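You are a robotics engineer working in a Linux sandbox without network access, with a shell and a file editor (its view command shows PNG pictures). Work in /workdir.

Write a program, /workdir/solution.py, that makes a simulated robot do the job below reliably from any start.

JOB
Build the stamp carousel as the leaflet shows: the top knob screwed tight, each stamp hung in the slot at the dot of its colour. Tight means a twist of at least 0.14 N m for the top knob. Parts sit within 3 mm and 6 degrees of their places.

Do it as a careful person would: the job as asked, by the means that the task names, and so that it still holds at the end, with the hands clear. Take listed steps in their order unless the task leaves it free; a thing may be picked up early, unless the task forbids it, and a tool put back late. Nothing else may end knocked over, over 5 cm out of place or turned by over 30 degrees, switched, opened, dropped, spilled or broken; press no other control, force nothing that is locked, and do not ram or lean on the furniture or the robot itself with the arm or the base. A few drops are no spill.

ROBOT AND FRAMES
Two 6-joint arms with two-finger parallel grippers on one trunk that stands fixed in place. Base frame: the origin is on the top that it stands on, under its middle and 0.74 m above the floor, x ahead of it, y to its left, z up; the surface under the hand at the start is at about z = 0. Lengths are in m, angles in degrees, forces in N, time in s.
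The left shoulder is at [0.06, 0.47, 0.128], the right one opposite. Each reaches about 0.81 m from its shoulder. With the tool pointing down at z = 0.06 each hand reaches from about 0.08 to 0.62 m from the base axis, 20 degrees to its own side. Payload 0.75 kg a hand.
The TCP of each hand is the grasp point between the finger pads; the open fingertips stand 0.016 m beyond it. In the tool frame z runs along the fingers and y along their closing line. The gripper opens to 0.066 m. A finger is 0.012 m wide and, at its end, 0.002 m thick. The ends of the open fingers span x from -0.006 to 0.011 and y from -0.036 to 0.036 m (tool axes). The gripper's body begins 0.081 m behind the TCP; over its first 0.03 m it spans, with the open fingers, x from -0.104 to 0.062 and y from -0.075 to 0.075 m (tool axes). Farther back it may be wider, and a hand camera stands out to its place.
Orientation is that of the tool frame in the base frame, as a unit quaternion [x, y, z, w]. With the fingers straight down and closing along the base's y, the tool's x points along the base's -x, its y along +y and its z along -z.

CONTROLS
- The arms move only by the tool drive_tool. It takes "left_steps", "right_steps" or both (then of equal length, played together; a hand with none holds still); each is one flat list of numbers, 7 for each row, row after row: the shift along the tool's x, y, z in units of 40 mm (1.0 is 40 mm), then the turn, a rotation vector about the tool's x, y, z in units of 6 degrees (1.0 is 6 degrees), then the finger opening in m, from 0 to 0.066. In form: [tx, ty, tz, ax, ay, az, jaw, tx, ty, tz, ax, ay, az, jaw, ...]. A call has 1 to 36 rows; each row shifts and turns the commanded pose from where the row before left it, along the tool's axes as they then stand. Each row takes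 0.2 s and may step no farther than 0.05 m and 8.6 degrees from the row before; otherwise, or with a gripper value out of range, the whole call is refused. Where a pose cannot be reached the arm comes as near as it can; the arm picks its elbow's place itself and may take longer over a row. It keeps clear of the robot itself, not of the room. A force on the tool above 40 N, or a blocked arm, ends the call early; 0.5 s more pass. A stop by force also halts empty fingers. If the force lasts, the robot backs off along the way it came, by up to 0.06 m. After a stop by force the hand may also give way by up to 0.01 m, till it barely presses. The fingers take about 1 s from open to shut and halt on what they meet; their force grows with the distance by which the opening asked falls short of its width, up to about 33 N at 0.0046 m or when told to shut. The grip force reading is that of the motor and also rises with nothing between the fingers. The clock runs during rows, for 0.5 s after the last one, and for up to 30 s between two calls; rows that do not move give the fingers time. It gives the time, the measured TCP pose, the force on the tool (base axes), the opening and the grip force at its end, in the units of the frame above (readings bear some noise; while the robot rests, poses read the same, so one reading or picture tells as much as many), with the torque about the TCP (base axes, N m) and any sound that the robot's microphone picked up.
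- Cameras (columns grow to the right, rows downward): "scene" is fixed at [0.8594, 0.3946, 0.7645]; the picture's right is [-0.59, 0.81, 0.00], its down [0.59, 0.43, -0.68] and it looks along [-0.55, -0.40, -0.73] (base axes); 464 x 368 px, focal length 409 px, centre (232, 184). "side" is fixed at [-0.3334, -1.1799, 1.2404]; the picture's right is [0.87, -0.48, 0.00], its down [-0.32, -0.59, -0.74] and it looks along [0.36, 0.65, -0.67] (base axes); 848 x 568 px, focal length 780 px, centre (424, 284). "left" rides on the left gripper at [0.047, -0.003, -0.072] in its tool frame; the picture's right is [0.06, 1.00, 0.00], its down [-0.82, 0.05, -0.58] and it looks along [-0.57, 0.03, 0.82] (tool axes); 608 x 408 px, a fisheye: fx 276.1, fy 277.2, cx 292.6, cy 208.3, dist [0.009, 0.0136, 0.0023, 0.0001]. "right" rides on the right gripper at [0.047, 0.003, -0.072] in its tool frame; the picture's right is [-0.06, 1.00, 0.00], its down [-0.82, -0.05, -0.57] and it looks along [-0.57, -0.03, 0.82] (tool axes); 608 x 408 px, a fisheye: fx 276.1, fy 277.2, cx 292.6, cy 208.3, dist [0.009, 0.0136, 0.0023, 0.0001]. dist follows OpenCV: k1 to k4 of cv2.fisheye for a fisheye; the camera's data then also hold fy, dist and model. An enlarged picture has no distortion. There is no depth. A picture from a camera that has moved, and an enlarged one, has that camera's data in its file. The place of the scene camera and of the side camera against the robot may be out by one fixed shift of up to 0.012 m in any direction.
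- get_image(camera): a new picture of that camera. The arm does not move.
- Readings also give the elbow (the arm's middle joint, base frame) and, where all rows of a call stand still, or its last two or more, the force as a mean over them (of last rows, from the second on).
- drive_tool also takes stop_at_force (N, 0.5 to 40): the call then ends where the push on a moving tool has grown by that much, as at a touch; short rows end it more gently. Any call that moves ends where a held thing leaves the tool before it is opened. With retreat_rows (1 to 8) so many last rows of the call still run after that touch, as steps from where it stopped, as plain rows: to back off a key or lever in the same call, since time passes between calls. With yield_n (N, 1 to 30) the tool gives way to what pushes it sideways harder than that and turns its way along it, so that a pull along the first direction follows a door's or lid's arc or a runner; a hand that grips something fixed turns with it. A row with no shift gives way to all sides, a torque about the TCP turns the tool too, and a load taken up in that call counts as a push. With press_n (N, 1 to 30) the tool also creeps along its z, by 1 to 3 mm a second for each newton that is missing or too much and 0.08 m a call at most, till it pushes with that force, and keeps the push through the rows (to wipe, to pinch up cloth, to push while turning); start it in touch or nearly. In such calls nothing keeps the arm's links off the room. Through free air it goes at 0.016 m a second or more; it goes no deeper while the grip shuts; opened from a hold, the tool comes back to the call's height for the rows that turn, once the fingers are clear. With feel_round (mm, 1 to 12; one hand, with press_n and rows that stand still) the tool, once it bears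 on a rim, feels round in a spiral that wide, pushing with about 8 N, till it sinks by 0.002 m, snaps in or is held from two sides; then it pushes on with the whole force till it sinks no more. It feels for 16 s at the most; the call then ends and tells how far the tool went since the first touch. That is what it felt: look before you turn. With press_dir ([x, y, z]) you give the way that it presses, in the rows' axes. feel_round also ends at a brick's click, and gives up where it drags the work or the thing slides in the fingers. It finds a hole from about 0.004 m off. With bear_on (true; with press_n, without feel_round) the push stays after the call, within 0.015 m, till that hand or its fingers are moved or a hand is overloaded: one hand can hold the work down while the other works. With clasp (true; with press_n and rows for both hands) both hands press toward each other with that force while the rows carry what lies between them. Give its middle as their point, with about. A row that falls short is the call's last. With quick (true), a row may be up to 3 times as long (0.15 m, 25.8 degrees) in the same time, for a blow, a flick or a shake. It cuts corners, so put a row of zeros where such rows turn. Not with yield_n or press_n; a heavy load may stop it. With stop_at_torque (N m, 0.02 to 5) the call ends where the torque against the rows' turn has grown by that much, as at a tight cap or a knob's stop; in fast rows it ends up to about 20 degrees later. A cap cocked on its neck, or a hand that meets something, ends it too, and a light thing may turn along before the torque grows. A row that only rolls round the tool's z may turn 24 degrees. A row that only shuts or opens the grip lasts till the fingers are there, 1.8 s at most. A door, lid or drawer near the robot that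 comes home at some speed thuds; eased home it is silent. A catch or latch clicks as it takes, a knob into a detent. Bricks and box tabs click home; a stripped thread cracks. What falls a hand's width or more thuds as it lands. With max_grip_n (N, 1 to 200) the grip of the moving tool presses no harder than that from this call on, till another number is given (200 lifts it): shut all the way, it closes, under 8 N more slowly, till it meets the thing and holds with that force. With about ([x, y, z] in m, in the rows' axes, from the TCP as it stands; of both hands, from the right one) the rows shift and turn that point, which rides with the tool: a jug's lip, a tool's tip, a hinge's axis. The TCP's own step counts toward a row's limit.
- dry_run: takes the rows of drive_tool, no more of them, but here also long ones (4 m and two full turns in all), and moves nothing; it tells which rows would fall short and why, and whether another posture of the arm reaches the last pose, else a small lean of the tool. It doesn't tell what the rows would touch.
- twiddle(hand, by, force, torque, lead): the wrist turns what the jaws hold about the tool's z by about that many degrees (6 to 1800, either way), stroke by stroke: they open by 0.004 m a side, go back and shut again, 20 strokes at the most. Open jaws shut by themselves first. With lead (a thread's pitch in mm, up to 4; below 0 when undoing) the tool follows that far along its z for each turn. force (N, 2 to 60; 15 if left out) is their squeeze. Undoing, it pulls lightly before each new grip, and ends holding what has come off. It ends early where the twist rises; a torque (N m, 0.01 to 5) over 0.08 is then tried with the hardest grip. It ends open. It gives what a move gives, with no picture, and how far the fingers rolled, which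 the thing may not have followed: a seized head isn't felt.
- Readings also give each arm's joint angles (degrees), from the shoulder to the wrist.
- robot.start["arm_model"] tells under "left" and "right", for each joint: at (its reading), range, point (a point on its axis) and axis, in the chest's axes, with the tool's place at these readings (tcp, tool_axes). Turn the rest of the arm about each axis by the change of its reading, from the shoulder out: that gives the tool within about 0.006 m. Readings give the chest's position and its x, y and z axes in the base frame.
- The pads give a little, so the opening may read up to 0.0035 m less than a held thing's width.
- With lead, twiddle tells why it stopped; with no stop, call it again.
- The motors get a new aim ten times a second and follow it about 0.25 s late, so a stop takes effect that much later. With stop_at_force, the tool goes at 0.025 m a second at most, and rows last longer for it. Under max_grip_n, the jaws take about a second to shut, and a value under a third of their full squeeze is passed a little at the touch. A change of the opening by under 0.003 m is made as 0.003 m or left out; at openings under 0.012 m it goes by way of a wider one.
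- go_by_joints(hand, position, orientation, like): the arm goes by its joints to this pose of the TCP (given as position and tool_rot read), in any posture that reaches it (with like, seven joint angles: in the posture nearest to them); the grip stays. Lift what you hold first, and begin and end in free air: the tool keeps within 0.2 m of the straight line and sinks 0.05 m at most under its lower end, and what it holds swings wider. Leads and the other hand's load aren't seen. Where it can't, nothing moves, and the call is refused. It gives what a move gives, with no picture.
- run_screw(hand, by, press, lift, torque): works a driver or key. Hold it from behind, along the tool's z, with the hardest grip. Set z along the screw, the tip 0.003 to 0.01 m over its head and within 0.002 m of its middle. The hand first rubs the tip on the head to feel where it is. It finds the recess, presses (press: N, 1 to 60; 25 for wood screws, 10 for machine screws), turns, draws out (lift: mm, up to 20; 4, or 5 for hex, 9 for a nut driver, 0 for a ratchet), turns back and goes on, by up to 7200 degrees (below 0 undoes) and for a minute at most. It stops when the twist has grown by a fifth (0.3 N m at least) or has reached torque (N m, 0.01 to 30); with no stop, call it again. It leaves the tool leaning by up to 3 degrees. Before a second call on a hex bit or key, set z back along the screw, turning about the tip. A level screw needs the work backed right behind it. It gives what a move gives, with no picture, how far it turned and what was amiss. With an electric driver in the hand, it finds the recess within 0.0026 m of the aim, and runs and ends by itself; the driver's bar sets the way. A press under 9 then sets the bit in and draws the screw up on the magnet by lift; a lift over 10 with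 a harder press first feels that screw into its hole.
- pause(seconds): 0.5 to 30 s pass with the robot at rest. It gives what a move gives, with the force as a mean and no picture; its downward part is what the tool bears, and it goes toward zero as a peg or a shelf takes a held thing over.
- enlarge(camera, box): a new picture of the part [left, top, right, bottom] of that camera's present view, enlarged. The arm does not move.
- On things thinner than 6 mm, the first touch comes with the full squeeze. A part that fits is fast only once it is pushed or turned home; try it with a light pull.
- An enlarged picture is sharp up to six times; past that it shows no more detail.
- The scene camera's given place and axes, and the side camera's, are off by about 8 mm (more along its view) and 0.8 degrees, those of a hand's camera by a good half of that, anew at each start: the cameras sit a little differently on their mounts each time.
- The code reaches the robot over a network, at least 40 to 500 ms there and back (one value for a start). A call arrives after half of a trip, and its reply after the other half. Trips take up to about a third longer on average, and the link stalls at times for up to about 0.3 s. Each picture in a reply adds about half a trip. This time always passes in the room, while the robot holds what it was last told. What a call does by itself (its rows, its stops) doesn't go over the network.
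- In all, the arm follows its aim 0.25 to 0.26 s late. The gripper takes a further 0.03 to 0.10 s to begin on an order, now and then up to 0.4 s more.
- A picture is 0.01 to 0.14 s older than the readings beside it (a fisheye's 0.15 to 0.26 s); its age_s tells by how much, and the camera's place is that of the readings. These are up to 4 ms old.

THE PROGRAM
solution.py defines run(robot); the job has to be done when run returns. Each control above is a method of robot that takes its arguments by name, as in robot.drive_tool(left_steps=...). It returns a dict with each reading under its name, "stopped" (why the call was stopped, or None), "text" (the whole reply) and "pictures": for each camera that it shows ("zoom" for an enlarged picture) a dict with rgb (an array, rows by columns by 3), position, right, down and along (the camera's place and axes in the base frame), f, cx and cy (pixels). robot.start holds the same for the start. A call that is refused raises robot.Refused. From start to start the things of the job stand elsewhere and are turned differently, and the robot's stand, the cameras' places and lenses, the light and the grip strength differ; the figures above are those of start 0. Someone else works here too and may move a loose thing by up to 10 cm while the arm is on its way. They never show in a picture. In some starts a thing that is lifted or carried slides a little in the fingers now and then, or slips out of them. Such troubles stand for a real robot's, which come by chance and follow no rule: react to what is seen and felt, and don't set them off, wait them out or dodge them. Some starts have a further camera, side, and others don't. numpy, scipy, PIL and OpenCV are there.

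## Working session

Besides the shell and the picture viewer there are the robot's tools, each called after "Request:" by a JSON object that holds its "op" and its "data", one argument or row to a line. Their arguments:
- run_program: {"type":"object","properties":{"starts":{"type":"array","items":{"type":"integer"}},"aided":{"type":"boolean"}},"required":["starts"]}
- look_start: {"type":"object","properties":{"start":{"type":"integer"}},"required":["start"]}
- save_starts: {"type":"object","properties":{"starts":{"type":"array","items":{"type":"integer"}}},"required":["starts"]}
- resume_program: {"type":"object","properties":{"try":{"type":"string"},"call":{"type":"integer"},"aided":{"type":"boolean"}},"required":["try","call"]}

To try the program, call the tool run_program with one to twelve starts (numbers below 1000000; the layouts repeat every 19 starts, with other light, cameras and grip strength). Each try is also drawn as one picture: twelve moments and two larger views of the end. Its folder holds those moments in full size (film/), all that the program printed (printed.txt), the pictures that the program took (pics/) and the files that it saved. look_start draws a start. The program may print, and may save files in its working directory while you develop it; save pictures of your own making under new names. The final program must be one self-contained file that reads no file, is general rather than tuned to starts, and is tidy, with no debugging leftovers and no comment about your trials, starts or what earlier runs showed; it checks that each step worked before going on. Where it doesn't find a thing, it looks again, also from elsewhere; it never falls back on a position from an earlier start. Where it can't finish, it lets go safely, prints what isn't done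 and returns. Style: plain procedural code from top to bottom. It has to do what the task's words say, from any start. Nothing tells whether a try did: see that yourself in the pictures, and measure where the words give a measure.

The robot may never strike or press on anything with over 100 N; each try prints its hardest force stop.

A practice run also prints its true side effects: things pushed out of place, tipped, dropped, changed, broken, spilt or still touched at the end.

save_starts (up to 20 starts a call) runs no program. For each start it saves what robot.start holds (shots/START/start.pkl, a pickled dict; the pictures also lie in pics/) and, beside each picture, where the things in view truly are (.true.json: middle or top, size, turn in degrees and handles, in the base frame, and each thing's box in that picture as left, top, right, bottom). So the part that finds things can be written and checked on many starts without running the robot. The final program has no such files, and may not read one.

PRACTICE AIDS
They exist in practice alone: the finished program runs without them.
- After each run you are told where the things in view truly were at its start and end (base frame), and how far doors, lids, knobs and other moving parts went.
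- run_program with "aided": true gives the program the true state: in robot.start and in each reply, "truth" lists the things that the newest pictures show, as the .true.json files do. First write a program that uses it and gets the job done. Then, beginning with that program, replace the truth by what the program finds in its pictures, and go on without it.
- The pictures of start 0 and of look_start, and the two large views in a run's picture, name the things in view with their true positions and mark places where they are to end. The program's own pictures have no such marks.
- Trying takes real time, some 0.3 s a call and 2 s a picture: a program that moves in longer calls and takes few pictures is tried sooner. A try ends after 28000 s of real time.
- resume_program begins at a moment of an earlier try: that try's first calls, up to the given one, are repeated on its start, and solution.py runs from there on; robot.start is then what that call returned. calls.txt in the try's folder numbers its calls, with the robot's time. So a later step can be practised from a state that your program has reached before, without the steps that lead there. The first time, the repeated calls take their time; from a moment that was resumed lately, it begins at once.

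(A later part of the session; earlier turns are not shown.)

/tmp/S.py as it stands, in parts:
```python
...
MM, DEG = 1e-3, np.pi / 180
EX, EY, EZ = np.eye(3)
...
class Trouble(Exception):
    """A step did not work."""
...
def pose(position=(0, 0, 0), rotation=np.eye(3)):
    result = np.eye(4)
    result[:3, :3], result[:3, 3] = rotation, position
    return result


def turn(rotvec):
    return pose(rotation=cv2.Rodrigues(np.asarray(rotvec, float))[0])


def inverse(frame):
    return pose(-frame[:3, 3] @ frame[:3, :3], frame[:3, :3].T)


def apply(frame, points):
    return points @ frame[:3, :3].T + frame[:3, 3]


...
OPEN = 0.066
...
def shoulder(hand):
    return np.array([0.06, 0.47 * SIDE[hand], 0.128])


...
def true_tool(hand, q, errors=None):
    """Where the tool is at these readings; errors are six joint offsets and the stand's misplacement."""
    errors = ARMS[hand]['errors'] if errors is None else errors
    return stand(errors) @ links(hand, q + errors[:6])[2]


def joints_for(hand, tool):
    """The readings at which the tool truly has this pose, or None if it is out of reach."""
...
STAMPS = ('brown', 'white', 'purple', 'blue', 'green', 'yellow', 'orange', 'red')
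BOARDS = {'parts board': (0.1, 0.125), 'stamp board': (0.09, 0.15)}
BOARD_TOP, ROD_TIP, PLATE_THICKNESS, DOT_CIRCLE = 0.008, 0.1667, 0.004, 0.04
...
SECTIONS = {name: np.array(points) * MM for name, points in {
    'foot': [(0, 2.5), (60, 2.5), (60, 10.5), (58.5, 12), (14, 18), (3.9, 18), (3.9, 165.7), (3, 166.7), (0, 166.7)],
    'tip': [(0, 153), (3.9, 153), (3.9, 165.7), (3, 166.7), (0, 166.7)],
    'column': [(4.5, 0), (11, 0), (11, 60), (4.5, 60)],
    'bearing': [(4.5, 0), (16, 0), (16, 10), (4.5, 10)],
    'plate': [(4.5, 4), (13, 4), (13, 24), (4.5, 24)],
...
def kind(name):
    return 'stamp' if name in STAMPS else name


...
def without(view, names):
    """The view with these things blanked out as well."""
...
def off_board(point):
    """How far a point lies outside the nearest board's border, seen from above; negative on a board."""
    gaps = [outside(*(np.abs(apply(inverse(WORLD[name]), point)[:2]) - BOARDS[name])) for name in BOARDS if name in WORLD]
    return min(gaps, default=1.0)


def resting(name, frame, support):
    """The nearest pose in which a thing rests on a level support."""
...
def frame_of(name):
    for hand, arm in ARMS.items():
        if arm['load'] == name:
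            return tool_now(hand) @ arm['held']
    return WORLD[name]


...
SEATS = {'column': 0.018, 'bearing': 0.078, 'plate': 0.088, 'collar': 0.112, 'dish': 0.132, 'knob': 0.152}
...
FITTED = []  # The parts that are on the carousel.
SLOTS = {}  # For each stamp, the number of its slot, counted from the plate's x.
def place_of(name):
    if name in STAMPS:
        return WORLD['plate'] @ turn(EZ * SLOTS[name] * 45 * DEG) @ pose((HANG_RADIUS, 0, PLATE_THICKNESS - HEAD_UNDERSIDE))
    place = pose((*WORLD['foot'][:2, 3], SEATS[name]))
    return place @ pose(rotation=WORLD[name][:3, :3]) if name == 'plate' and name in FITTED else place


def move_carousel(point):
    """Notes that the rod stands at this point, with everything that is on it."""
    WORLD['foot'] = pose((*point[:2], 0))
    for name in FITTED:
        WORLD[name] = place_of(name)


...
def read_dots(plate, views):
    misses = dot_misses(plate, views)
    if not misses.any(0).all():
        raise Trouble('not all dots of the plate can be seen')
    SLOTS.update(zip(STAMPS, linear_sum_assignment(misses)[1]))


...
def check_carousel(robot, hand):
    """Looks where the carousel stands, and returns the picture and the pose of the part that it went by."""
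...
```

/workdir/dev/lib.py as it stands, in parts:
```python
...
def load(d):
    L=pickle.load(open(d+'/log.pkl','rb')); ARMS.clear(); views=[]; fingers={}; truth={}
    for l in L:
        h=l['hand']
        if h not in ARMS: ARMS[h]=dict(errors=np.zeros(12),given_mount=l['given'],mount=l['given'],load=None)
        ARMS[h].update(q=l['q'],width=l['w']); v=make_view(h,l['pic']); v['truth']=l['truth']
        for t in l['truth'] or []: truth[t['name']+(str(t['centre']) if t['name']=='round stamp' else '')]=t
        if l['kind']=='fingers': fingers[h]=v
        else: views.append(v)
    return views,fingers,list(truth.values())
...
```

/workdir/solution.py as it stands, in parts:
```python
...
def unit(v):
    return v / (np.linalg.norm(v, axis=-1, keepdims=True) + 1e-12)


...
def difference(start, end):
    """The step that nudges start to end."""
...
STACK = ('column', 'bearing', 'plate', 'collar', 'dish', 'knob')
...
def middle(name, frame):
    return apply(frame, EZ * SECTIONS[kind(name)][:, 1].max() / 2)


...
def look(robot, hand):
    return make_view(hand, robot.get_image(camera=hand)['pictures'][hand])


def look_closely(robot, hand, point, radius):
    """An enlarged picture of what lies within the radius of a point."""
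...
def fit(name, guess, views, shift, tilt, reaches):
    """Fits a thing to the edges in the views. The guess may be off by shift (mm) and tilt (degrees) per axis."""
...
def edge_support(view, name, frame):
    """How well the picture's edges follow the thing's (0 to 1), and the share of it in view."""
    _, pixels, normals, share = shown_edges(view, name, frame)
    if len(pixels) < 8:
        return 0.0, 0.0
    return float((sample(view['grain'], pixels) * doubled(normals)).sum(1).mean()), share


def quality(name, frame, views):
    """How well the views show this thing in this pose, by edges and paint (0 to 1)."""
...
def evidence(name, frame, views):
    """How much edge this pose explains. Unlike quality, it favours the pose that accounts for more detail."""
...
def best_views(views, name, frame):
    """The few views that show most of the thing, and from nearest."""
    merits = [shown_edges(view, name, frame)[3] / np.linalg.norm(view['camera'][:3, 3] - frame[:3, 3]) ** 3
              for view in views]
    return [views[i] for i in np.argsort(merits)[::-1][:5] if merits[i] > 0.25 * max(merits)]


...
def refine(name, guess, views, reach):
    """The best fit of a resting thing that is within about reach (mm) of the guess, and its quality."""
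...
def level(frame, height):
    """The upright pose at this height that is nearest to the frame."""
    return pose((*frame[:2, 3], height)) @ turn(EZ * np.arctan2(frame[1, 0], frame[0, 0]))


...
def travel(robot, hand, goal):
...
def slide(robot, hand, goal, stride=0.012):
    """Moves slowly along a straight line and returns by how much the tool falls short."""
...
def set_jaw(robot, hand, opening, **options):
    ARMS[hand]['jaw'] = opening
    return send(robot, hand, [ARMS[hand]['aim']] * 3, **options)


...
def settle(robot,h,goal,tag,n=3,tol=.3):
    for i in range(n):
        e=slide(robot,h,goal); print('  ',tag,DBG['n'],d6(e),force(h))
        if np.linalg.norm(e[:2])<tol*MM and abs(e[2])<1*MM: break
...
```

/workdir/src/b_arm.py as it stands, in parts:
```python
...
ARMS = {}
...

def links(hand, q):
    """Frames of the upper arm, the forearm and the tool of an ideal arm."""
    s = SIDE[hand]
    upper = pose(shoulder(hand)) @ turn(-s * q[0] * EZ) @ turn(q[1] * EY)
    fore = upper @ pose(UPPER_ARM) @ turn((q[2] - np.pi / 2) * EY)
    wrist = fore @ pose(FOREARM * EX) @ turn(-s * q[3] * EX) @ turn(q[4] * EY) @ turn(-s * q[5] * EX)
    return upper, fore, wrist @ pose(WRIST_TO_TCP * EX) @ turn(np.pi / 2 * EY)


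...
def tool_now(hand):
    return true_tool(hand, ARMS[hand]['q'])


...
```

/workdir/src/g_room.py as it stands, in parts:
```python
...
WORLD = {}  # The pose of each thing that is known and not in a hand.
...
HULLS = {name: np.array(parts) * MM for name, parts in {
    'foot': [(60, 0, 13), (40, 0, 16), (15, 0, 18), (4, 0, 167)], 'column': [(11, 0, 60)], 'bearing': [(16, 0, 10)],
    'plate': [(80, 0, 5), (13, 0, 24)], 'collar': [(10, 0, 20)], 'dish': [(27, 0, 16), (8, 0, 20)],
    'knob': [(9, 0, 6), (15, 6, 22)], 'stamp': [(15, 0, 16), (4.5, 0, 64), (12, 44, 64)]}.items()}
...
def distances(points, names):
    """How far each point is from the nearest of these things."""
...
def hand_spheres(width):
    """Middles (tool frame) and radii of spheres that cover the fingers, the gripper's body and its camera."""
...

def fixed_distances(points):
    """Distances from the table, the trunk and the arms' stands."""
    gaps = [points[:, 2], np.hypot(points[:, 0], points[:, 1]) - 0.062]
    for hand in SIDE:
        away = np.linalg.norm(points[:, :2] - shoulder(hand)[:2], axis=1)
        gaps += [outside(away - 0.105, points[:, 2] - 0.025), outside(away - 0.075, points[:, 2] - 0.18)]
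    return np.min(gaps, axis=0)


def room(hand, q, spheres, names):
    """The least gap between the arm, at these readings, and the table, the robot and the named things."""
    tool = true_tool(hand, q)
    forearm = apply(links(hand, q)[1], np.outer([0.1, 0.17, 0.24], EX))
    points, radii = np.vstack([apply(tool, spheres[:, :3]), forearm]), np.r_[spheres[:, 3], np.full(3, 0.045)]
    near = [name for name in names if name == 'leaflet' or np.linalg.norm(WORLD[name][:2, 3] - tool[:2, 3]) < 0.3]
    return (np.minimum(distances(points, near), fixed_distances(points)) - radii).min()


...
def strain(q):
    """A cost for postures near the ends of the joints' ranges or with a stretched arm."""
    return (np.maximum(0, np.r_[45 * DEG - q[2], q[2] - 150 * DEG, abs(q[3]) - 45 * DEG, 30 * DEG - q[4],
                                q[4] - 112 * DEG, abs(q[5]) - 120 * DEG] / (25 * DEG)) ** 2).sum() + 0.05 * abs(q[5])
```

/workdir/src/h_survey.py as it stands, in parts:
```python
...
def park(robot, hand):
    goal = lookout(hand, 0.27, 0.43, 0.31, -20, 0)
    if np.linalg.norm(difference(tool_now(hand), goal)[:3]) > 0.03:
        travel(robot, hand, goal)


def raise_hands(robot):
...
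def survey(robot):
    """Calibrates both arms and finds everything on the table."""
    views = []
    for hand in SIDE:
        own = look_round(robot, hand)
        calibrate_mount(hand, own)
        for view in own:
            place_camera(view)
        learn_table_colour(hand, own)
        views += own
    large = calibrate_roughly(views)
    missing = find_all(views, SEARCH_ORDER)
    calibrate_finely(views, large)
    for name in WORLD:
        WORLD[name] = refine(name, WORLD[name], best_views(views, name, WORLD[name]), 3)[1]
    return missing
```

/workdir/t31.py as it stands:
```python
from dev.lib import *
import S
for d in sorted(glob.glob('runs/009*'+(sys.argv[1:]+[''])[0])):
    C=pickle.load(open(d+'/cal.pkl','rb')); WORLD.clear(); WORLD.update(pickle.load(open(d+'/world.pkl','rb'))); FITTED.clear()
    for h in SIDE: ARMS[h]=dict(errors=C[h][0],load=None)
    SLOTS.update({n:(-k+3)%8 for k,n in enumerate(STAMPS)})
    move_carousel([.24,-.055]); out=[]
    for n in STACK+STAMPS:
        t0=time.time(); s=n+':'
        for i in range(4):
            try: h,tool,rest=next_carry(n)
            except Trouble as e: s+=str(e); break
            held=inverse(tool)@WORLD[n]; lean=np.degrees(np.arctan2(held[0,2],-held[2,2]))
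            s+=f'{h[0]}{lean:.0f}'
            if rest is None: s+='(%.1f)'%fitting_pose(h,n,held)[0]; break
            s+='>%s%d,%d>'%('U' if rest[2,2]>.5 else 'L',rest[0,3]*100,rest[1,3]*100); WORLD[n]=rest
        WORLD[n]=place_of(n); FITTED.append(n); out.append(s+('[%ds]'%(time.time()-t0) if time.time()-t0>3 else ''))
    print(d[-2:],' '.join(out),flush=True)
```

```bash
cd /workdir && cat > src/j_plan.py <<'E'
# ---------------------------------------------------------------- choosing grips

# Where the pads take each thing: height on its axis, radius there, and how far the fingertips reach past (mm).
# A stamp is taken by its head, or by its neck where it lies in a tight corner.
GRIPS = {part: np.array(grip) * MM for part, grip in {
    'foot': (150, 4, 8), 'column': (56, 11, 7), 'bearing': (6.5, 16, 5), 'plate': (16, 13, 7), 'collar': (12, 10, 7),
    'dish': (10, 27, 7), 'knob': (12, 15, 8), 'stamp': (55, 12, 7), 'neck': (29, 4.5, 4.5)}.items()}
SLIGHT_LEANS = np.array([0, -15, 15, -28, 28, -42, 42]) * DEG
STEEP_LEANS = np.array([-55, 55, -70, 70, -90, 90, -107, 107, -125, 125, -138, 138]) * DEG
EITHER_WAY_UP = ('column', 'bearing', 'collar')
STAND_OFF, LIFT, SLOT_RUN = 0.06, EZ * 0.025, 0.036


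def hold(part, lean):
    """The thing's pose in the tool's frame when the fingers come at it leaning by this much from its axis."""
    height, _, depth = GRIPS[part]
    if part != 'neck':
        to_end = height if abs(lean) < 90 * DEG else SECTIONS[part][:, 1].max() - height
        depth = min(depth, (to_end - 2.2 * MM - 5 * MM * abs(np.sin(lean))) / max(abs(np.cos(lean)), 0.5))
    across = 0.0 if part == 'knob' and lean == 0 else 0.0038
    return pose((across, 0, 0.016 - depth)) @ turn(-EY * (np.pi + lean)) @ pose(-EZ * height)


def opening_for(part):
    return min(OPEN, 2 * GRIPS[part][1] + (0.012 if part == 'neck' else 0.016))


def flipped(name, frame):
    return frame @ pose(EZ * SECTIONS[name][:, 1].max()) @ turn(EX * np.pi)


def best_pose(hand, name, part, frame, held, shifts=(LIFT,), penalty=lambda tool: 0):
    """The cost and the pose of the tool that holds the thing at the frame most easily, in any spin about its axis.

    The tool must also be able to back off, and to take the thing along each of the shifts."""
    spheres, names = hand_spheres(opening_for(part)), [other for other in WORLD if other != name]
    options = []
    for spin in np.arange(0, 360, 10) * DEG + np.arctan2(frame[2, 1], frame[2, 0]):
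        tool = frame @ turn(EZ * spin) @ inverse(held)
        if abs(tool[2, 1]) < 0.52 and tool[2, 2] < -0.3 and joints_for(hand, tool) is not None:
            stops = [tool @ pose(-EZ * STAND_OFF * f) for f in (0, 0.3, 1)] + [pose(shift) @ tool for shift in shifts]
            qs = [joints_for(hand, stop) for stop in stops]
            if all(q is not None for q in qs):
                options.append((max(strain(q) for q in qs) + 6 * tool[2, 1] ** 2 + penalty(tool), tool, qs))
    best = np.inf, None
    for cost, tool, qs in sorted(options, key=lambda option: option[0]):
        if cost < best[0] and room(hand, qs[0], spheres, names) > 1.5 * MM:
            points = np.vstack([apply(true_tool(hand, q), spheres[:, :3]) for q in qs[:2]])
            gaps = np.minimum(distances(points, [other for other in names if other not in BOARDS]), robot_distances(points))
            cost += max(0, 1 - (gaps - np.tile(spheres[:, 3], 2)).min() / 0.012) ** 2
            if cost < best[0] and all(room(hand, q, spheres, names) > 1.5 * MM for q in qs[1:]):
                best = cost, tool
    return best


def fitting_pose(hand, name, held):
    """The cost and the pose of the tool that holds the part in its place."""
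    place = place_of(name)
    if name in STAMPS:
        outward = place[:3, 0]
        return best_pose(hand, name, 'stamp', place, held, [EZ * 0.008, EZ * 0.008 + outward * SLOT_RUN],
                         lambda tool: 0.5 * (tool[:3, 1] @ outward) ** 2)
    return best_pose(hand, name, name, place, held, [EZ * (ROD_TIP + 0.025 - place[2, 3])])


def free_spots(name):
    """A few roomy spots on the table or a board, well apart, where the thing can be put down."""
    radius = HULLS[kind(name)][:, 0].max()
    spots = np.array([(x, y, 0) for x in np.arange(0.14, 0.52, 0.015) for y in np.arange(-0.5, 0.51, 0.015)])
    names = [other for other in WORLD if other != name and other not in BOARDS]
    gaps = np.min([distances(spots + EZ * z, names) for z in (0.005, 0.05, 0.1)] + [robot_distances(spots) - 0.03], 0) - radius
    borders = np.array([off_board(spot) for spot in spots])
    reaches = np.hypot(spots[:, 0] - shoulder('left')[0], np.abs(spots[:, 1]) - shoulder('left')[1])
    merits = np.minimum(gaps, 0.08) + np.minimum(np.abs(borders), 0.05) - 0.3 * np.abs(reaches - 0.36)
    result = []
    for k in np.argsort(-merits):
        if gaps[k] > 0.03 and abs(borders[k]) > radius + 0.02 and all(np.linalg.norm(spots[k] - s) > 0.12 for s in result):
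            result.append(spots[k] + EZ * BOARD_TOP * (borders[k] < 0))
    return result[:10]


def lying_at(name, spot, heading):
    return resting(name, pose(spot) @ turn(EZ * heading) @ turn(EY * np.pi / 2)
                   @ pose(-EZ * SECTIONS[kind(name)][:, 1].max() / 2), spot[2])


def ways_to_hold(name, frame):
    """The cost and tool pose of each grip (hand, part, lean) that works on the thing at the frame."""
    hands = [hand for hand in SIDE if np.linalg.norm(frame[:3, 3] - shoulder(hand)) < 0.72]
    grips = [(hand, kind(name), lean) for hand in hands for lean in (*SLIGHT_LEANS, *STEEP_LEANS)]
    if name in STAMPS and abs(frame[2, 2]) < 0.5:
        grips += [(hand, 'neck', lean * DEG) for hand in hands for lean in (-90, 90, -107, 107)]
    ways = {grip: best_pose(grip[0], name, grip[1], frame, hold(*grip[1:])) for grip in grips}
    return {grip: way for grip, way in ways.items() if way[1] is not None}


def cheapest(first, second):
    """The cost and the grip of the easiest carry between two sets of ways."""
    return min(((first[grip][0] + second[grip][0] + 0.3 * np.sin(grip[2]) ** 2 + 0.5 * (grip[1] == 'neck'), grip)
                for grip in first if grip in second), default=(np.inf, None))


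def next_carry(name):
    """The next carry on the way to the part's place: its grip, the tool's pose for it, and the pose in which the
    part has to be put down for a new grip (None if this grip will do)."""
    goal = {(hand, kind(name), lean): fitting_pose(hand, name, hold(kind(name), lean))
            for hand in SIDE for lean in SLIGHT_LEANS[:1 if name == 'knob' else None]}
    onward = [(0.0, None, {grip: way for grip, way in goal.items() if way[1] is not None})]
    if not onward[0][2]:
        raise Trouble('no hand reaches the place of the ' + name)
    starts = [WORLD[name]] + ([flipped(name, WORLD[name])] if name in EITHER_WAY_UP else [])
    starts = [(frame, ways_to_hold(name, frame)) for frame in starts]
    for stage in ('upright', 'lying', None):
        cost, frame, ways, grip, rest = min(
            ((further + carry[0], frame, ways, carry[1], rest) for frame, ways in starts
             for further, rest, there in onward for carry in [cheapest(ways, there)]), key=lambda option: option[0])
        if cost < (2.5 if stage == 'upright' else 3.5 if stage else np.inf):
            WORLD[name] = frame
            return grip, ways[grip][1], rest
        rests = []
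        if stage == 'upright':
            spots = free_spots(name)
            rests = [pose(spot) for spot in spots]
        elif stage == 'lying' and name != 'plate':
            near = sorted(spots, key=lambda spot: np.linalg.norm(spot - WORLD[name][:3, 3]))[:4]
            rests = [lying_at(name, spot, heading) for spot in near for heading in np.arange(8) * 45 * DEG]
        for rest in rests:
            ways = ways_to_hold(name, rest)
            onward.append((1.2 + min(further + cheapest(ways, there)[0] for further, _, there in onward), rest, ways))
    raise Trouble('there is no way to take the ' + name)


E
python - <<'E'
s=open('src/g_room.py').read()
s=s.replace('''def fixed_distances(points):
    """Distances from the table, the trunk and the arms' stands."""
    gaps = [points[:, 2], np.hypot(points[:, 0], points[:, 1]) - 0.062]
''','''def robot_distances(points):
    """Distances from the trunk and the arms' stands."""
    gaps = [np.hypot(points[:, 0], points[:, 1]) - 0.062]
''').replace("return (np.minimum(distances(points, near), fixed_distances(points)) - radii).min()","return (np.min([distances(points, near), robot_distances(points), points[:, 2]], axis=0) - radii).min()")
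open('src/g_room.py','w').write(s)
s=open('t31.py').read()
s=s.replace("h,tool,rest=next","(h,part,lean),tool,rest=next").replace("s+=f'{h[0]}{lean:.0f}'","s+=f'{h[0]}{lean:.0f}'+'N'*(part=='neck')+('roll%d'%np.degrees(np.arcsin(tool[2,1])))*int(abs(tool[2,1])>.1)").replace("out.append(s+","out+=[] if '>' not in s and 'no' not in s and 'roll' not in s else [s+").replace("else ''))\n","else '')]\n")
open('t31.py','w').write(s)
E
timeout 550 python t31.py
```

```text
19 knob:r-0(0.1) purple:r-107roll9>L50,-34>r42(1.3)[9s] blue:r107>L50,-34>r42(0.9)[9s]
21 column:l-42roll-9(0.1) knob:r-0(0.1)
22 knob:r-0(0.1) purple:r-125>L50,-34>r42(1.3)[8s]
25 collar:l-55>U44,26>l-15(0.2)[4s] dish:r-15roll8(0.0) knob:r-138>L44,-51>r42roll-9>U44,-50>r-0(0.1)[10s] purple:r-107Nroll9>L44,-53>r42(1.3)[9s]
26 knob:r-0(0.1) blue:r-90Nroll19>L42,-43>r55>U42,-47>r-0(0.7)[11s]
29 knob:r-138>L42,-48>r42roll-9>U30,-42>r-0(0.1)[10s] green:there is no way to take the green[10s]
30 knob:r-0(0.1) yellow:r-125>L51,-34>r42(1.0)[8s]
31 knob:r-0(0.1)
33 knob:r-0(0.1)
35 knob:r0(0.1) yellow:r-70>U47,-34>r-0(0.6)[3s]
```

```bash
cd /workdir && cat > src/k_handle.py <<'E'
# ---------------------------------------------------------------- taking and setting down

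def look_at(robot, hand, name, frame):
    if name in ('foot', 'plate'):
        return look(robot, hand)
    radius, height = SECTIONS[kind(name)].max(0)
    return look_closely(robot, hand, middle(name, frame), 1.15 * np.hypot(radius, height / 2) + 0.008)


def follow_thing(robot, hand, name, tool):
    """Looks at the thing again and returns the tool's pose, moved along with it."""
    before = WORLD[name]
    merit, frame = refine(name, before, [look_at(robot, hand, name, before)], 8)
    if merit < 0.35:
        del WORLD[name]
        raise Trouble('the %s is not where it was' % name)
    WORLD[name] = frame
    if np.linalg.norm(middle(name, frame) - middle(name, before)) > 0.01 or frame[:3, 2] @ before[:3, 2] < 0.96:
        raise Trouble('the %s lies otherwise than it seemed' % name)
    centre = pose(middle(name, before))
    return pose(middle(name, frame)) @ turn(np.cross(before[:3, 2], frame[:3, 2])) @ inverse(centre) @ tool


def still_held(hand):
    arm = ARMS[hand]
    return abs(arm['width'] + 2 * MM - 2 * GRIPS[arm['part']][1]) < 4 * MM


def check_load(robot, hand):
    """Measures how the thing sits in the fingers."""
    arm = ARMS[hand]
    name = arm['load']
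    if not still_held(hand):
        raise Trouble('the %s is not in the fingers' % name)
    views = [dict(look_at(robot, hand, name, frame_of(name)), camera=arm['mount'])]
    pads = pose(apply(arm['held'], EZ * GRIPS[arm['part']][0]))
    starts = [arm['held']] + [pose(-0.005 * arm['held'][:3, 2] * slid) @ pads @ turn(EY * tipped * DEG) @ inverse(pads)
                              @ arm['held'] for slid, tipped in ((1, 0), (0, 8), (0, -8))]
    held = max((fit(name, start, views, (4, 0.7, 4), (1.5, 8, 1.5), (3, 2, 1.2, 0.7, 0.5)) for start in starts),
               key=lambda frame: evidence(name, frame, views))
    if edge_support(views[0], name, held)[0] < 0.35:
        raise Trouble('the %s sits badly in the fingers' % name)
    arm['held'] = held


def take(robot, name, grip, tool):
    hand, part, _ = grip
    arm = ARMS[hand]
    park(robot, other_hand(hand))
    arm['jaw'] = opening_for(part)
    travel(robot, hand, tool @ pose(-EZ * STAND_OFF))
    tool = follow_thing(robot, hand, name, tool)
    slide(robot, hand, tool @ pose(-EZ * 0.024))
    tool = follow_thing(robot, hand, name, tool)
    slide(robot, hand, tool @ pose(-EZ * 0.008))
    settle(robot, hand, tool, 1.2 * MM)
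    set_jaw(robot, hand, 0.0)
    arm.update(load=name, part=part, held=inverse(tool_now(hand)) @ WORLD.pop(name))
    if not still_held(hand):
        let_go(robot, hand)
        raise Trouble('the fingers missed the ' + name)
    slide(robot, hand, pose(LIFT) @ tool_now(hand))
    check_load(robot, hand)


def let_go(robot, hand):
    """Opens the fingers and backs off."""
    arm = ARMS[hand]
    WORLD[arm['load']] = frame_of(arm['load'])
    arm['load'] = None
    set_jaw(robot, hand, opening_for(arm['part']))
    slide(robot, hand, tool_now(hand) @ pose(-EZ * STAND_OFF), 0.025)


def put_down(robot, hand, rest):
    arm = ARMS[hand]
    name = arm['load']
    for height in (LIFT, LIFT / 2):
        tool = best_pose(hand, name, arm['part'], rest, arm['held'])[1]
        if tool is None:
            raise Trouble('the %s cannot be put down in this grip' % name)
        travel(robot, hand, pose(height) @ tool)
        check_load(robot, hand)
    rest = tool @ arm['held']
    tool = pose(EZ * (lowest_point(name, rest_hint(rest, name)) - 0)) @ tool if False else tool
    slide(robot, hand, pose(EZ * 0.004) @ tool)
    slide(robot, hand, pose(-EZ * MM) @ tool, learn=False)
    let_go(robot, hand)


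E
python - <<'E'
s=open('/workdir/src/k_handle.py').read()
a=s.index('def put_down')
s=s[:a]+'''def aligned(hand, tool, frame):
    """The pose nearest to this one in which the tool holds its load along the frame's axis, at its origin."""
    load = tool @ ARMS[hand]['held']
    return pose(frame[:3, 3]) @ turn(np.cross(load[:3, 2], frame[:3, 2])) @ pose(-load[:3, 3]) @ tool


def put_down(robot, hand, rest):
    arm = ARMS[hand]
    tool = best_pose(hand, arm['load'], arm['part'], rest, arm['held'])[1]
    if tool is None:
        raise Trouble('the %s cannot be put down in this grip' % arm['load'])
    travel(robot, hand, pose(LIFT) @ tool)
    check_load(robot, hand)
    tool = aligned(hand, tool, rest)
    slide(robot, hand, pose(EZ * 0.005) @ tool)
    slide(robot, hand, pose(-EZ * 0.7 * MM) @ tool, learn=False)
    let_go(robot, hand)


def bring(robot, name):
    """Takes the part, by as many new grips as it needs, and returns the hand that holds it ready."""
    for _ in range(5):
        grip, tool, rest = next_carry(name)
        take(robot, name, grip, tool)
        if rest is None:
            return grip[0]
        put_down(robot, grip[0], rest)
    raise Trouble('the %s does not come into a good grip' % name)


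'''
open('/workdir/src/k_handle.py','w').write(s)
s=open('/workdir/src/b_arm.py').read()
s=s.replace('''def links(''','''def other_hand(hand):
    return 'left' if hand == 'right' else 'right'


def links(''',1)
open('/workdir/src/b_arm.py','w').write(s)
s=open('/workdir/src/h_survey.py').read()
s=s.replace('''    return missing
''','''    if 'plate' in WORLD:
        read_dots(WORLD['plate'], [without(view, ['plate']) if False else view for view in best_views(views, 'plate', WORLD['plate'])])
    return missing
''').replace("[without(view, ['plate']) if False else view for view in best_views(views, 'plate', WORLD['plate'])]","best_views(views, 'plate', WORLD['plate'])")
open('/workdir/src/h_survey.py','w').write(s)
E
cat > src/l_steps.py <<'E'
# ---------------------------------------------------------------- the steps of the leaflet

def spot_cost(spot):
    """How ill a spot suits the carousel: both hands should reach it, with room all round for hanging stamps."""
    names = [name for name in WORLD if name != 'foot' and name not in FITTED and name not in BOARDS]
    around = min(distances(spot + np.outer([0.02, 0.06, 0.1], EZ), names))
    right, left = (np.linalg.norm((spot - shoulder(hand))[:2]) for hand in ('right', 'left'))
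    shortfalls = np.array([0.125 - around, 0.235 - np.linalg.norm(spot), right - 0.455, 0.5 * (left - 0.57)])
    blocked = off_board(spot) < 0.066 or around < 0.085
    return np.inf if blocked else (np.maximum(shortfalls, 0) ** 2).sum() ** 0.5


def set_foot(robot):
    """Stands the foot where both hands can work on it."""
    spots = [np.array([x, y, 0]) for x in np.arange(0.18, 0.36, 0.005) for y in np.arange(-0.12, 0.08, 0.005)]
    spot = min(spots, key=lambda spot: spot_cost(spot) + 0.01 * np.linalg.norm(spot - WORLD['foot'][:3, 3]))
    if spot_cost(WORLD['foot'][:3, 3]) <= spot_cost(spot) + 0.012:
        return
    ways = ways_to_hold('foot', WORLD['foot'])
    grip = cheapest(ways, ways_to_hold('foot', pose(spot)))[1]
    if grip is None:
        raise Trouble('there is no way to take the foot')
    hand = grip[0]
    lag = ARMS[hand]['lag'].copy()
    take(robot, 'foot', grip, ways[grip][1])
    put_down(robot, hand, pose(spot))
    ARMS[hand]['lag'] = lag
    move_carousel(WORLD['foot'][:3, 3])
    check_carousel(robot, hand)


def find_rod(robot, hand, over):
    """Looks at the rod's tip from both sides of the load and returns where it is."""
    name = ARMS[hand]['load']
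    aside = unit(over[:3, 1] * [1, 1, 0]) * (HULLS[name][:, 0].max() + 0.018)
    views = []
    for tool in sorted((pose(aside) @ over, pose(-aside) @ over),
                       key=lambda tool: np.linalg.norm(tool[:3, 3] - tool_now(hand)[:3, 3])):
        if joints_for(hand, tool) is not None:
            travel(robot, hand, tool)
            if not still_held(hand):
                raise Trouble('the %s is not in the fingers' % name)
            if not views:
                check_carousel(robot, hand)
            views.append(without(look_closely(robot, hand, apply(WORLD['foot'], EZ * 0.16), 0.018), [name]))
    frame = fit('tip', WORLD['foot'], views, (3, 3, 1), 0.01, (3, 2, 1.2, 0.7, 0.4, 0.3))
    if quality('tip', frame, views) < 0.4:
        raise Trouble('the rod cannot be seen')
    move_carousel(frame[:3, 3])
    return apply(frame, EZ * ROD_TIP)


def hover_over_rod(robot, hand):
    """Brings the load right over the rod, and returns the tool's pose in which it would touch the tip."""
    arm = ARMS[hand]
    tool = fitting_pose(hand, arm['load'], arm['held'])[1]
    if tool is None:
        raise Trouble('the %s cannot be fitted in this grip' % arm['load'])
    over = aligned(hand, tool, pose(apply(WORLD['foot'], EZ * (ROD_TIP + 0.02))))
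    tip = pose(find_rod(robot, hand, over))
    slide(robot, hand, pose(EZ * 0.016) @ aligned(hand, tool, tip), 0.025)
    for height in (0.009, 0.005):
        slide(robot, hand, pose(EZ * height) @ aligned(hand, tool, tip))
        check_load(robot, hand)
    tool = aligned(hand, tool, tip)
    settle(robot, hand, pose(EZ * 0.002) @ tool, 0.4 * MM)
    return tool


def thread_on(robot, name):
    """Slips a part over the rod and lowers it onto the one below."""
    hand = bring(robot, name)
    tool = hover_over_rod(robot, hand)
    slide(robot, hand, pose(-EZ * 0.006) @ tool, 0.004, learn=False)
    check_load(robot, hand)
    if frame_of(name)[2, 3] > (tool @ ARMS[hand]['held'])[2, 3] - 0.003:
        raise Trouble('the %s does not go over the rod' % name)
    slide(robot, hand, pose(EZ * (SEATS[name] - ROD_TIP + MM)) @ tool, learn=False)
    let_go(robot, hand)
    FITTED.append(name)
    if name == 'plate':
        WORLD[name] = level(WORLD[name], SEATS[name])
    move_carousel(WORLD['foot'][:3, 3])


def hang(robot, name):
    """Slides a stamp's neck into the slot at its dot."""
    hand = bring(robot, name)
    arm = ARMS[hand]
    tool = fitting_pose(hand, name, arm['held'])[1]
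    if tool is None:
        raise Trouble('the %s stamp cannot be hung in this grip' % name)
    travel(robot, hand, pose(EZ * 0.008 + place_of(name)[:3, 0] * SLOT_RUN) @ tool)
    for run_in, rise in ((0.028, 0.007), (0.02, 0.007), (0.01, 0.006), (0, 0.005), (0, -0.001)):
        if run_in in (0.028, 0.02) or rise < 0:
            check_load(robot, hand)
            seen = check_carousel(robot, hand)[1]
            place = pose(EZ * (seen[2, 3] - SEATS['plate'])) @ place_of(name)
        slide(robot, hand, pose(EZ * rise + place[:3, 0] * run_in) @ aligned(hand, tool, place), learn=run_in >= 0.02)
    let_go(robot, hand)
    FITTED.append(name)
    move_carousel(WORLD['foot'][:3, 3])


E
cat > probe/hooks.py <<'E'


import pickle, time, traceback
DBG=dict(views=[],n=0,truth=None,verbose=True,states={})
_mv=make_view
def make_view(hand,picture):
    v=_mv(hand,picture); a=ARMS[hand]
    DBG['views'].append(dict(hand=hand,pic=picture,arm={k:(x.copy() if hasattr(x,'copy') else x) for k,x in a.items()},world=dict(WORLD),fitted=list(FITTED),slots=dict(SLOTS),call=DBG['n'],truth=DBG['truth']))
    return v
class Spy:
    def __init__(s,r): s.r=r; s.start=r.start; s.Refused=r.Refused
    def __getattr__(s,k):
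        def f(**kw):
            DBG['n']+=1; out=getattr(s.r,k)(**kw)
            if 'left_position' in out: DBG['last']=out
            if out.get('truth'): DBG['truth']=out['truth']
            if out.get('stopped'): log('STOPPED',k,out['stopped'])
            for l in out['text'].split('\n'):
                if 'sound' in l.lower() or 'heard' in l.lower(): log('SOUND',l[:120])
            return out
        return f
LOG=[]
def log(*a): LOG.append('%d '%DBG['n']+' '.join(str(x) for x in a))
def mark(tag):
    import copy; DBG['states'][DBG['n']]=copy.deepcopy((ARMS,WORLD,FITTED,SLOTS)); log('=====',tag,'t=%.0f'%DBG.get('last',{}).get('clock',0))
def dump():
    pickle.dump(DBG['views'],open('views.pkl','wb')); pickle.dump(DBG['states'],open('states.pkl','wb')); open('log.txt','w').write('\n'.join(LOG)+'\n')
def fmt(v,n=1): return '['+' '.join(f'{x:.{n}f}' for x in v)+']'
def d6(d): return fmt(d[:3]/MM)+fmt(d[3:]/DEG)
def tru(word): return [(t['centre'],t['tilt'],t['yaw']) for t in DBG['truth'] or [] if word in t['name']]
def force(h): r=DBG['last']; return fmt(r[h+'_wrist_force'],0)+f" w{r[h+'_gripper_width']*1e3:.1f} g{r[h+'_finger_force']:.0f}"
def wrap(fname,after=None,before=None):
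    orig=globals()[fname]
    def f(*a,**k):
        pre=before(*a,**k) if before else None
        out=orig(*a,**k)
        if after: after(out,pre,*a,**k)
        return out
    globals()[fname]=f
wrap('slide',lambda out,pre,robot,h,goal,*a,**k: log('  slide',h[0],fmt(goal[:3,3]/MM,0),'short',d6(out),force(h)))
wrap('check_load',lambda out,pre,robot,h: log('  load',ARMS[h]['load'],d6(np.r_[ARMS[h]['held'][:3,3]-pre[:3,3],difference(pre,ARMS[h]['held'])[3:]]),'sup %.2f'%DBG['sup']),lambda robot,h: ARMS[h]['held'])
wrap('edge_support',lambda out,*a,**k: DBG.update(sup=out[0]))
wrap('refine',lambda out,pre,name,guess,views,reach: len(views)==1 and DBG.get('job') and log('  refine',name,'q %.2f'%out[0],fmt((middle(name,out[1])-middle(name,guess))/MM) if kind(name) in SECTIONS else '',fmt(np.cross(guess[:3,2],out[1][:3,2])/DEG)))
wrap('check_carousel',lambda out,pre,robot,h: log('  carousel',fmt((out[1][:3,3]-pre[0][:3,3]-EZ*SEATS['plate']*('plate' in FITTED))/MM),'tilt',fmt(out[1][:2,2]/DEG),'yaw %.1f'%(difference(pre[1],WORLD['plate'])[5]/DEG) if 'plate' in FITTED else '','sup %.2f'%DBG['sup']),lambda robot,h:(WORLD['foot'],WORLD.get('plate')))
wrap('find_rod',lambda out,pre,*a: log('  rod',fmt(out/MM),'moved',fmt((out-pre[:3,3]-EZ*ROD_TIP)/MM),'sup %.2f'%DBG['sup']),lambda *a: WORLD['foot'])
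wrap('next_carry',lambda out,pre,name: log(' carry',name,out[0][:2],'lean %.0f'%(out[0][2]/DEG),'from',fmt(middle(name,WORLD[name])/MM,0),fmt(WORLD[name][:3,2],2),'rest',None if out[2] is None else fmt(middle(name,out[2])/MM,0)+fmt(out[2][:3,2],2)))
wrap('survey',lambda out,*a: (DBG.update(job=True),log('survey missing',out,SLOTS)))
def restore(blob,n):
    import base64
    a,w,f,s=pickle.loads(base64.b64decode(blob)); ARMS.update(a); WORLD.update(w); FITTED.extend(f); SLOTS.update(s); DBG.update(n=n,job=True)
E
cat > probe/p2.py <<'E'
def run(robot):
    robot=Spy(robot)
    try:
        raise_hands(robot); survey(robot); mark('foot')
        set_foot(robot)
        for name in STACK[:-1]:
            mark(name); thread_on(robot,name)
        mark('knob')
        hand=bring(robot,'knob'); tool=hover_over_rod(robot,hand); mark('hover')
    except Exception as e:
        log(traceback.format_exc()[-500:]); print(repr(e))
    finally: dump()
E
cat src/*.py probe/hooks.py probe/p2.py > solution.py && python -c "import solution"
```

```text
(no output)
```

Request:
{"op": "run_program", "data": {
  "starts": [22,34],
  "aided": true
}}

```text
start 22: the program ran to its end; ended at 195 s after 91 calls; force stops 0; side effects: none; picture: runs/011_start22/film.png
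truly, at the start (base frame, m): carousel foot middle [0.365, 0.01, 0.083], turned -90.0 degrees; chrome column middle [0.418, 0.372, 0.038], turned 144.0 degrees; brass bearing middle [0.352, 0.355, 0.013], turned -93.0 degrees; slotted plate middle [0.353, 0.242, 0.02], turned -93.0 degrees; teal collar middle [0.292, 0.358, 0.018], turned -93.0 degrees; clip dish middle [0.4, -0.388, 0.018], turned -90.0 degrees; round stamp middle [0.4, -0.2, 0.04], turned -90.0 degrees; round stamp middle [0.32, -0.258, 0.04], turned -90.0 degrees; round stamp middle [0.371, -0.312, 0.04], turned -94.0 degrees; round stamp middle [0.32, -0.142, 0.04], turned -90.0 degrees; round stamp middle [0.32, -0.316, 0.04], turned -90.0 degrees; round stamp middle [0.504, -0.27, 0.013], turned 92.0 degrees; round stamp middle [0.32, -0.2, 0.04], turned -90.0 degrees; round stamp middle [0.4, -0.142, 0.04], turned -90.0 degrees; top knob middle [0.339, -0.377, 0.019], turned 44.0 degrees; leaflet middle [0.604, 0.0, 0.133], turned -89.0 degrees
truly, at the end (base frame, m): carousel foot middle [0.225, -0.043, 0.083], turned -99.0 degrees; chrome column middle [0.225, -0.042, 0.05], turned 66.0 degrees; brass bearing middle [0.353, 0.356, 0.013], turned -90.0 degrees; slotted plate middle [0.353, 0.242, 0.02], turned -93.0 degrees; teal collar middle [0.292, 0.358, 0.018], turned -93.0 degrees; clip dish middle [0.4, -0.388, 0.018], turned -90.0 degrees; round stamp middle [0.4, -0.2, 0.04], turned -90.0 degrees; round stamp middle [0.32, -0.258, 0.04], turned -90.0 degrees; round stamp middle [0.371, -0.312, 0.04], turned -94.0 degrees; round stamp middle [0.32, -0.142, 0.04], turned -90.0 degrees; round stamp middle [0.32, -0.316, 0.04], turned -90.0 degrees; round stamp middle [0.504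, -0.27, 0.013], turned 92.0 degrees; round stamp middle [0.32, -0.2, 0.04], turned -90.0 degrees; round stamp middle [0.4, -0.142, 0.04], turned -90.0 degrees; top knob middle [0.339, -0.377, 0.019], turned 44.0 degrees; carousel parts board middle [0.348, 0.275, 0.004], turned -93.0 degrees
Trouble('the left hand met something on its way')

start 34: the program ran to its end; ended at 209 s after 82 calls; force stops 0; side effects: sc column is still touched; picture: runs/011_start34/film.png
truly, at the start (base frame, m): carousel foot middle [0.365, 0.01, 0.083], turned -90.0 degrees; chrome column middle [0.41, 0.385, 0.038], turned 35.0 degrees; brass bearing middle [0.334, 0.351, 0.013], turned -93.0 degrees; slotted plate middle [0.333, 0.238, 0.02], turned -93.0 degrees; teal collar middle [0.274, 0.355, 0.018], turned -93.0 degrees; clip dish middle [0.441, -0.352, 0.018], turned -9.0 degrees; round stamp middle [0.4, -0.2, 0.04], turned -90.0 degrees; round stamp middle [0.283, -0.249, 0.04], turned -146.0 degrees; round stamp middle [0.375, -0.316, 0.04], turned 34.0 degrees; round stamp middle [0.32, -0.142, 0.04], turned -90.0 degrees; round stamp middle [0.295, -0.314, 0.04], turned -17.0 degrees; round stamp middle [0.4, -0.258, 0.04], turned -90.0 degrees; round stamp middle [0.32, -0.2, 0.04], turned -90.0 degrees; round stamp middle [0.4, -0.142, 0.04], turned -90.0 degrees; top knob middle [0.33, -0.411, 0.019], turned 134.0 degrees; stamp board middle [0.355, -0.27, 0.004], turned -90.0 degrees
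truly, at the end (base frame, m): carousel foot middle [0.229, -0.049, 0.083], turned -82.0 degrees; chrome column middle [0.231, -0.051, 0.197], turned -48.0 degrees; brass bearing middle [0.334, 0.351, 0.013], turned -93.0 degrees; slotted plate middle [0.333, 0.238, 0.02], turned -93.0 degrees; teal collar middle [0.274, 0.355, 0.018], turned -93.0 degrees; clip dish middle [0.441, -0.352, 0.018], turned -9.0 degrees; round stamp middle [0.4, -0.2, 0.04], turned -90.0 degrees; round stamp middle [0.283, -0.249, 0.04], turned -146.0 degrees; round stamp middle [0.375, -0.316, 0.04], turned 34.0 degrees; round stamp middle [0.32, -0.142, 0.04], turned -90.0 degrees; round stamp middle [0.295, -0.314, 0.04], turned -17.0 degrees; round stamp middle [0.4, -0.258, 0.04], turned -90.0 degrees; round stamp middle [0.32, -0.2, 0.04], turned -90.0 degrees; round stamp middle [0.4, -0.142, 0.04], turned -90.0 degrees; top knob middle [0.33, -0.411, 0.019], turned 134.0 degrees; stamp board middle [0.355, -0.27, 0.004], turned -90.0 degrees
Trouble('the column does not go over the rod')
```

```bash
cd /workdir && for s in 22 34; do echo == $s; cut -c1-170 runs/011_start$s/log.txt; done
```

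```text
== 22
38 survey missing [] {'brown': np.int64(4), 'white': np.int64(3), 'purple': np.int64(2), 'blue': np.int64(1), 'green': np.int64(0), 'yellow': np.int64(7), 'orange': np.in
38 ===== foot t=82
40   refine foot q 0.73 [-0.7 0.3 -0.3] [-0.1 -0.1 -0.0]
41   slide l [366 13 182] short [0.8 -0.2 0.3][-0.0 0.2 0.3] [1 -2 3] w24.0 g0
42   refine foot q 0.76 [0.1 -0.2 -0.1] [-0.0 0.0 -0.0]
43   slide l [368 10 166] short [-0.1 -1.2 0.1][-0.1 -0.4 -0.1] [1 -1 4] w24.0 g0
44   slide l [370 8 158] short [-0.4 1.1 0.1][-0.1 0.0 -0.2] [1 -2 4] w24.0 g0
46   slide l [370 7 182] short [1.7 -2.3 15.1][-1.9 -1.2 0.2] [-10 16 -16] w8.0 g21
47   load foot [-6.1 -0.6 1.6][0.1 -2.2 -0.0] sup 0.76
49   load foot [-6.3 0.8 1.5][-0.3 -2.7 0.1] sup 0.78
50   slide l [231 -48 163] short [0.7 0.2 0.4][0.1 -0.1 -0.2] [-5 19 -18] w8.0 g21
51   slide l [231 -48 157] short [1.5 -0.7 -0.6][-0.1 -0.2 0.2] [2 -10 8] w8.0 g21
53   slide l [227 -38 216] short [-0.6 2.7 0.3][0.5 0.2 0.2] [1 0 -6] w24.0 g0
54   carousel [0.8 0.1 -0.0] tilt [-0.1 0.3]  sup 0.74
54 ===== column t=135
54  carry column ('left', 'column') lean -28 from [423 371 38] [-0.00 -0.00 1.00] rest None
56   refine column q 0.76 [-0.9 -0.3 -0.3] [0.0 0.0 0.0]
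57   slide l [410 370 95] short [0.8 -1.0 -1.4][-0.1 0.1 -0.2] [-0 -0 4] w37.6 g0
58   refine column q 0.75 [-0.1 -0.0 0.0] [0.0 0.0 0.0]
59   slide l [417 370 81] short [-1.4 1.4 0.0][0.1 -0.0 0.0] [-6 2 0] w37.6 g0
60   slide l [421 371 74] short [-1.6 0.8 -2.2][0.2 0.2 -0.0] [1 -1 4] w37.6 g0
61   slide l [421 371 74] short [-0.7 -0.6 0.2][0.1 0.4 0.1] [1 -1 5] w37.6 g0
63   slide l [422 371 98] short [0.3 -0.1 1.4][-0.1 -0.5 0.3] [0 -2 -7] w19.6 g21
64   load column [-0.5 -0.3 -0.3][0.7 0.1 -0.4] sup 0.86
66   carousel [0.1 0.4 0.1] tilt [0.0 0.2]  sup 0.77
69   rod [228.7 -43.6 165.8] moved [-0.1 0.3 -0.9] sup 0.80
70   slide l [228 -43 246] short [-3.9 -3.0 4.4][-1.0 -0.1 -0.9] [2 -7 2] w19.6 g21
71   slide l [228 -43 239] short [0.9 1.5 -0.1][0.2 0.0 -0.0] [4 -14 4] w19.6 g21
72   load column [-0.0 0.0 -0.0][0.0 -0.1 0.0] sup 0.90
73   slide l [228 -43 235] short [0.8 0.7 0.9][0.2 0.0 -0.1] [4 -14 4] w19.6 g21
74   load column [-0.0 0.0 0.0][-0.0 0.0 0.0] sup 0.89
75   slide l [228 -43 232] short [0.6 0.6 -1.8][0.0 -0.0 0.4] [4 -13 3] w19.6 g22
76   slide l [228 -43 232] short [0.6 -0.5 1.6][-0.2 -0.2 0.0] [4 -13 4] w19.6 g21
77   slide l [228 -43 232] short [0.2 -0.7 1.6][-0.1 -0.1 0.0] [0 -1 -4] w19.6 g21
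78   slide l [228 -43 232] short [-0.8 0.1 1.5][-0.4 0.0 -0.2] [-4 11 -4] w19.2 g21
79   slide l [228 -43 224] short [0.6 -0.6 -0.6][-0.1 0.2 0.2] [4 -13 2] w19.2 g21
80   load column [-0.3 0.1 0.1][-0.1 -0.3 0.1] sup 0.87
81   slide l [228 -43 83] short [0.4 -0.3 -2.3][0.2 0.0 -0.0] [0 -2 5] w19.2 g21
83   slide l [220 -15 137] short [0.2 1.0 -2.8][0.4 0.3 0.3] [3 -10 -1] w38.4 g0
83 ===== bearing t=180
83  carry bearing ('left', 'bearing') lean -15 from [357 354 13] [0.00 -0.00 1.00] rest None
85   refine bearing q 0.93 [-0.7 0.2 -1.1] [-0.0 -0.0 -0.0]
86   slide l [352 359 50] short [-1.1 -0.3 -2.4][-0.2 0.4 0.3] [3 -0 4] w48.4 g0
87   refine bearing q 0.92 [-0.1 -0.1 0.4] [-0.0 -0.1 -0.0]
88   slide l [355 356 35] short [0.5 -0.2 0.8][0.1 -0.2 0.1] [1 0 4] w48.4 g0
89   slide l [356 354 28] short [-0.9 -0.2 -0.5][0.0 0.3 -0.0] [1 0 4] w48.4 g0
91 STOPPED drive_tool stopped in row 6 (left hand): the held thing left the tool; the commanded pose is now the measured one
91 ow(hand))
    ~~~~~^^^^^^^^^^^^^^^^^^^^^^^^^^^^^^^^^^^^^^^^^^
  File "solution.py", line 1575, in f
    out=orig(*a,**k)
  File "solution.py", line 1050, in slide
    run_path(robot, hand, straight_path(hand, tool_now(hand), goal, stride), learn)
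    ~~~~~~~~^^^^^^^^^^^^^^^^^^^^^^^^^^^^^^^^^^^^^^^^^^^^^^^^^^^^^^^^^^^^^^^^^^^^^^^
  File "solution.py", line 1041, in run_path
    raise Trouble('the %s hand met something on its way' % hand)
<run_path>.Trouble: the left hand met something on its way

== 34
37 survey missing [] {'brown': np.int64(4), 'white': np.int64(3), 'purple': np.int64(2), 'blue': np.int64(1), 'green': np.int64(0), 'yellow': np.int64(7), 'orange': np.in
37 ===== foot t=94
39   refine foot q 0.75 [-0.8 -0.4 -0.4] [0.0 -0.1 0.0]
40   slide r [356 6 182] short [0.5 0.8 1.8][0.2 -0.2 0.0] [-0 -0 2] w23.7 g0
41   refine foot q 0.82 [0.6 0.4 -0.4] [-0.0 0.0 -0.0]
42   slide r [359 10 166] short [0.1 0.7 -0.5][0.0 0.1 0.0] [-1 -0 3] w23.7 g0
43   slide r [360 12 158] short [0.1 -0.2 1.2][0.2 -0.2 0.1] [0 0 2] w23.7 g0
44   slide r [360 12 158] short [0.0 -0.5 2.8][0.1 -0.1 0.1] [5 8 1] w23.7 g0
45   slide r [360 12 158] short [0.2 -0.3 2.8][0.3 0.0 -0.4] [3 2 -2] w23.7 g0
46   slide r [360 12 158] short [0.4 0.4 2.1][0.3 -0.1 0.0] [2 4 -5] w23.7 g0
48   slide r [359 11 182] short [1.1 2.9 15.5][1.6 -1.2 -0.1] [-12 -17 -18] w7.8 g33
49   load foot [-3.6 0.4 0.9][0.1 -1.2 -0.0] sup 0.79
51   load foot [-15.6 -0.7 2.8][0.3 -6.4 -0.1] sup 0.75
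52   slide r [226 -43 162] short [-0.7 -1.9 -4.4][-0.3 -0.1 0.1] [-4 -12 -15] w7.8 g33
53   slide r [226 -43 156] short [0.4 2.0 -0.6][0.3 -0.0 0.3] [2 3 6] w7.8 g33
55   slide r [223 -52 216] short [-0.3 -3.0 -6.7][-1.3 0.5 -0.3] [0 1 -6] w23.7 g0
56   carousel [-0.8 -1.7 -0.8] tilt [-0.1 0.1]  sup 0.76
56 ===== column t=158
56  carry column ('left', 'column') lean -28 from [403 385 39] [-0.00 0.01 1.00] rest None
59   refine column q 0.69 [0.6 0.9 -0.5] [0.4 0.2 -0.0]
60   slide l [392 383 95] short [0.8 -0.8 -0.6][0.2 -0.1 0.1] [-1 -0 3] w38.1 g0
61   refine column q 0.70 [-0.2 0.1 0.0] [0.0 -0.0 -0.0]
62   slide l [399 385 81] short [-0.0 -0.8 0.5][0.2 0.1 0.0] [1 -1 3] w38.1 g0
63   slide l [403 386 74] short [0.3 0.3 -0.9][0.1 0.1 0.1] [-5 1 2] w38.1 g0
65   slide l [405 387 100] short [0.4 2.4 -1.7][0.5 -0.1 0.5] [1 -0 -7] w19.8 g33
66   load column [-0.3 0.4 -0.0][-0.4 -0.1 0.2] sup 0.72
68   carousel [0.9 -0.2 -0.1] tilt [0.1 0.2]  sup 0.79
71   rod [225.0 -49.5 166.5] moved [1.2 0.1 -0.2] sup 0.94
72   slide l [225 -51 249] short [1.3 -0.4 3.5][-0.9 0.4 -1.0] [-0 -0 -2] w19.5 g33
73   slide l [225 -51 242] short [0.6 0.4 4.1][-0.4 -0.2 0.2] [4 -14 3] w19.5 g32
74   load column [0.1 -0.1 0.1][0.1 0.0 -0.1] sup 0.92
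75   slide l [225 -51 238] short [-2.6 -1.1 1.2][-0.4 0.1 -0.8] [4 -13 3] w19.5 g33
76   load column [0.0 -0.0 -0.0][0.0 -0.0 -0.0] sup 0.91
77   slide l [225 -51 235] short [3.0 0.5 0.0][0.2 -0.2 0.5] [4 -13 3] w19.5 g33
78   slide l [225 -51 235] short [-0.6 -0.9 3.6][-0.8 -0.2 -0.7] [-4 10 -4] w19.5 g33
79   slide l [225 -51 235] short [-0.9 -0.7 3.2][-0.6 -0.2 -0.5] [2 -6 -2] w19.5 g32
80   slide l [225 -51 235] short [-0.9 -0.6 0.1][-0.0 -0.1 0.1] [2 -7 -1] w19.5 g33
81   slide l [225 -51 227] short [-1.3 0.8 -6.4][0.9 0.5 -0.1] [4 -11 5] w19.5 g34
82   load column [-0.5 -0.3 0.3][0.3 -0.6 -0.2] sup 0.92
82 Traceback (most recent call last):
  File "solution.py", line 1596, in run
    mark(name); thread_on(robot,name)
                ~~~~~~~~~^^^^^^^^^^^^
  File "solution.py", line 1512, in thread_on
    raise Trouble('the %s does not go over the rod' % name)
<run_path>.Trouble: the column does not go over the rod
```

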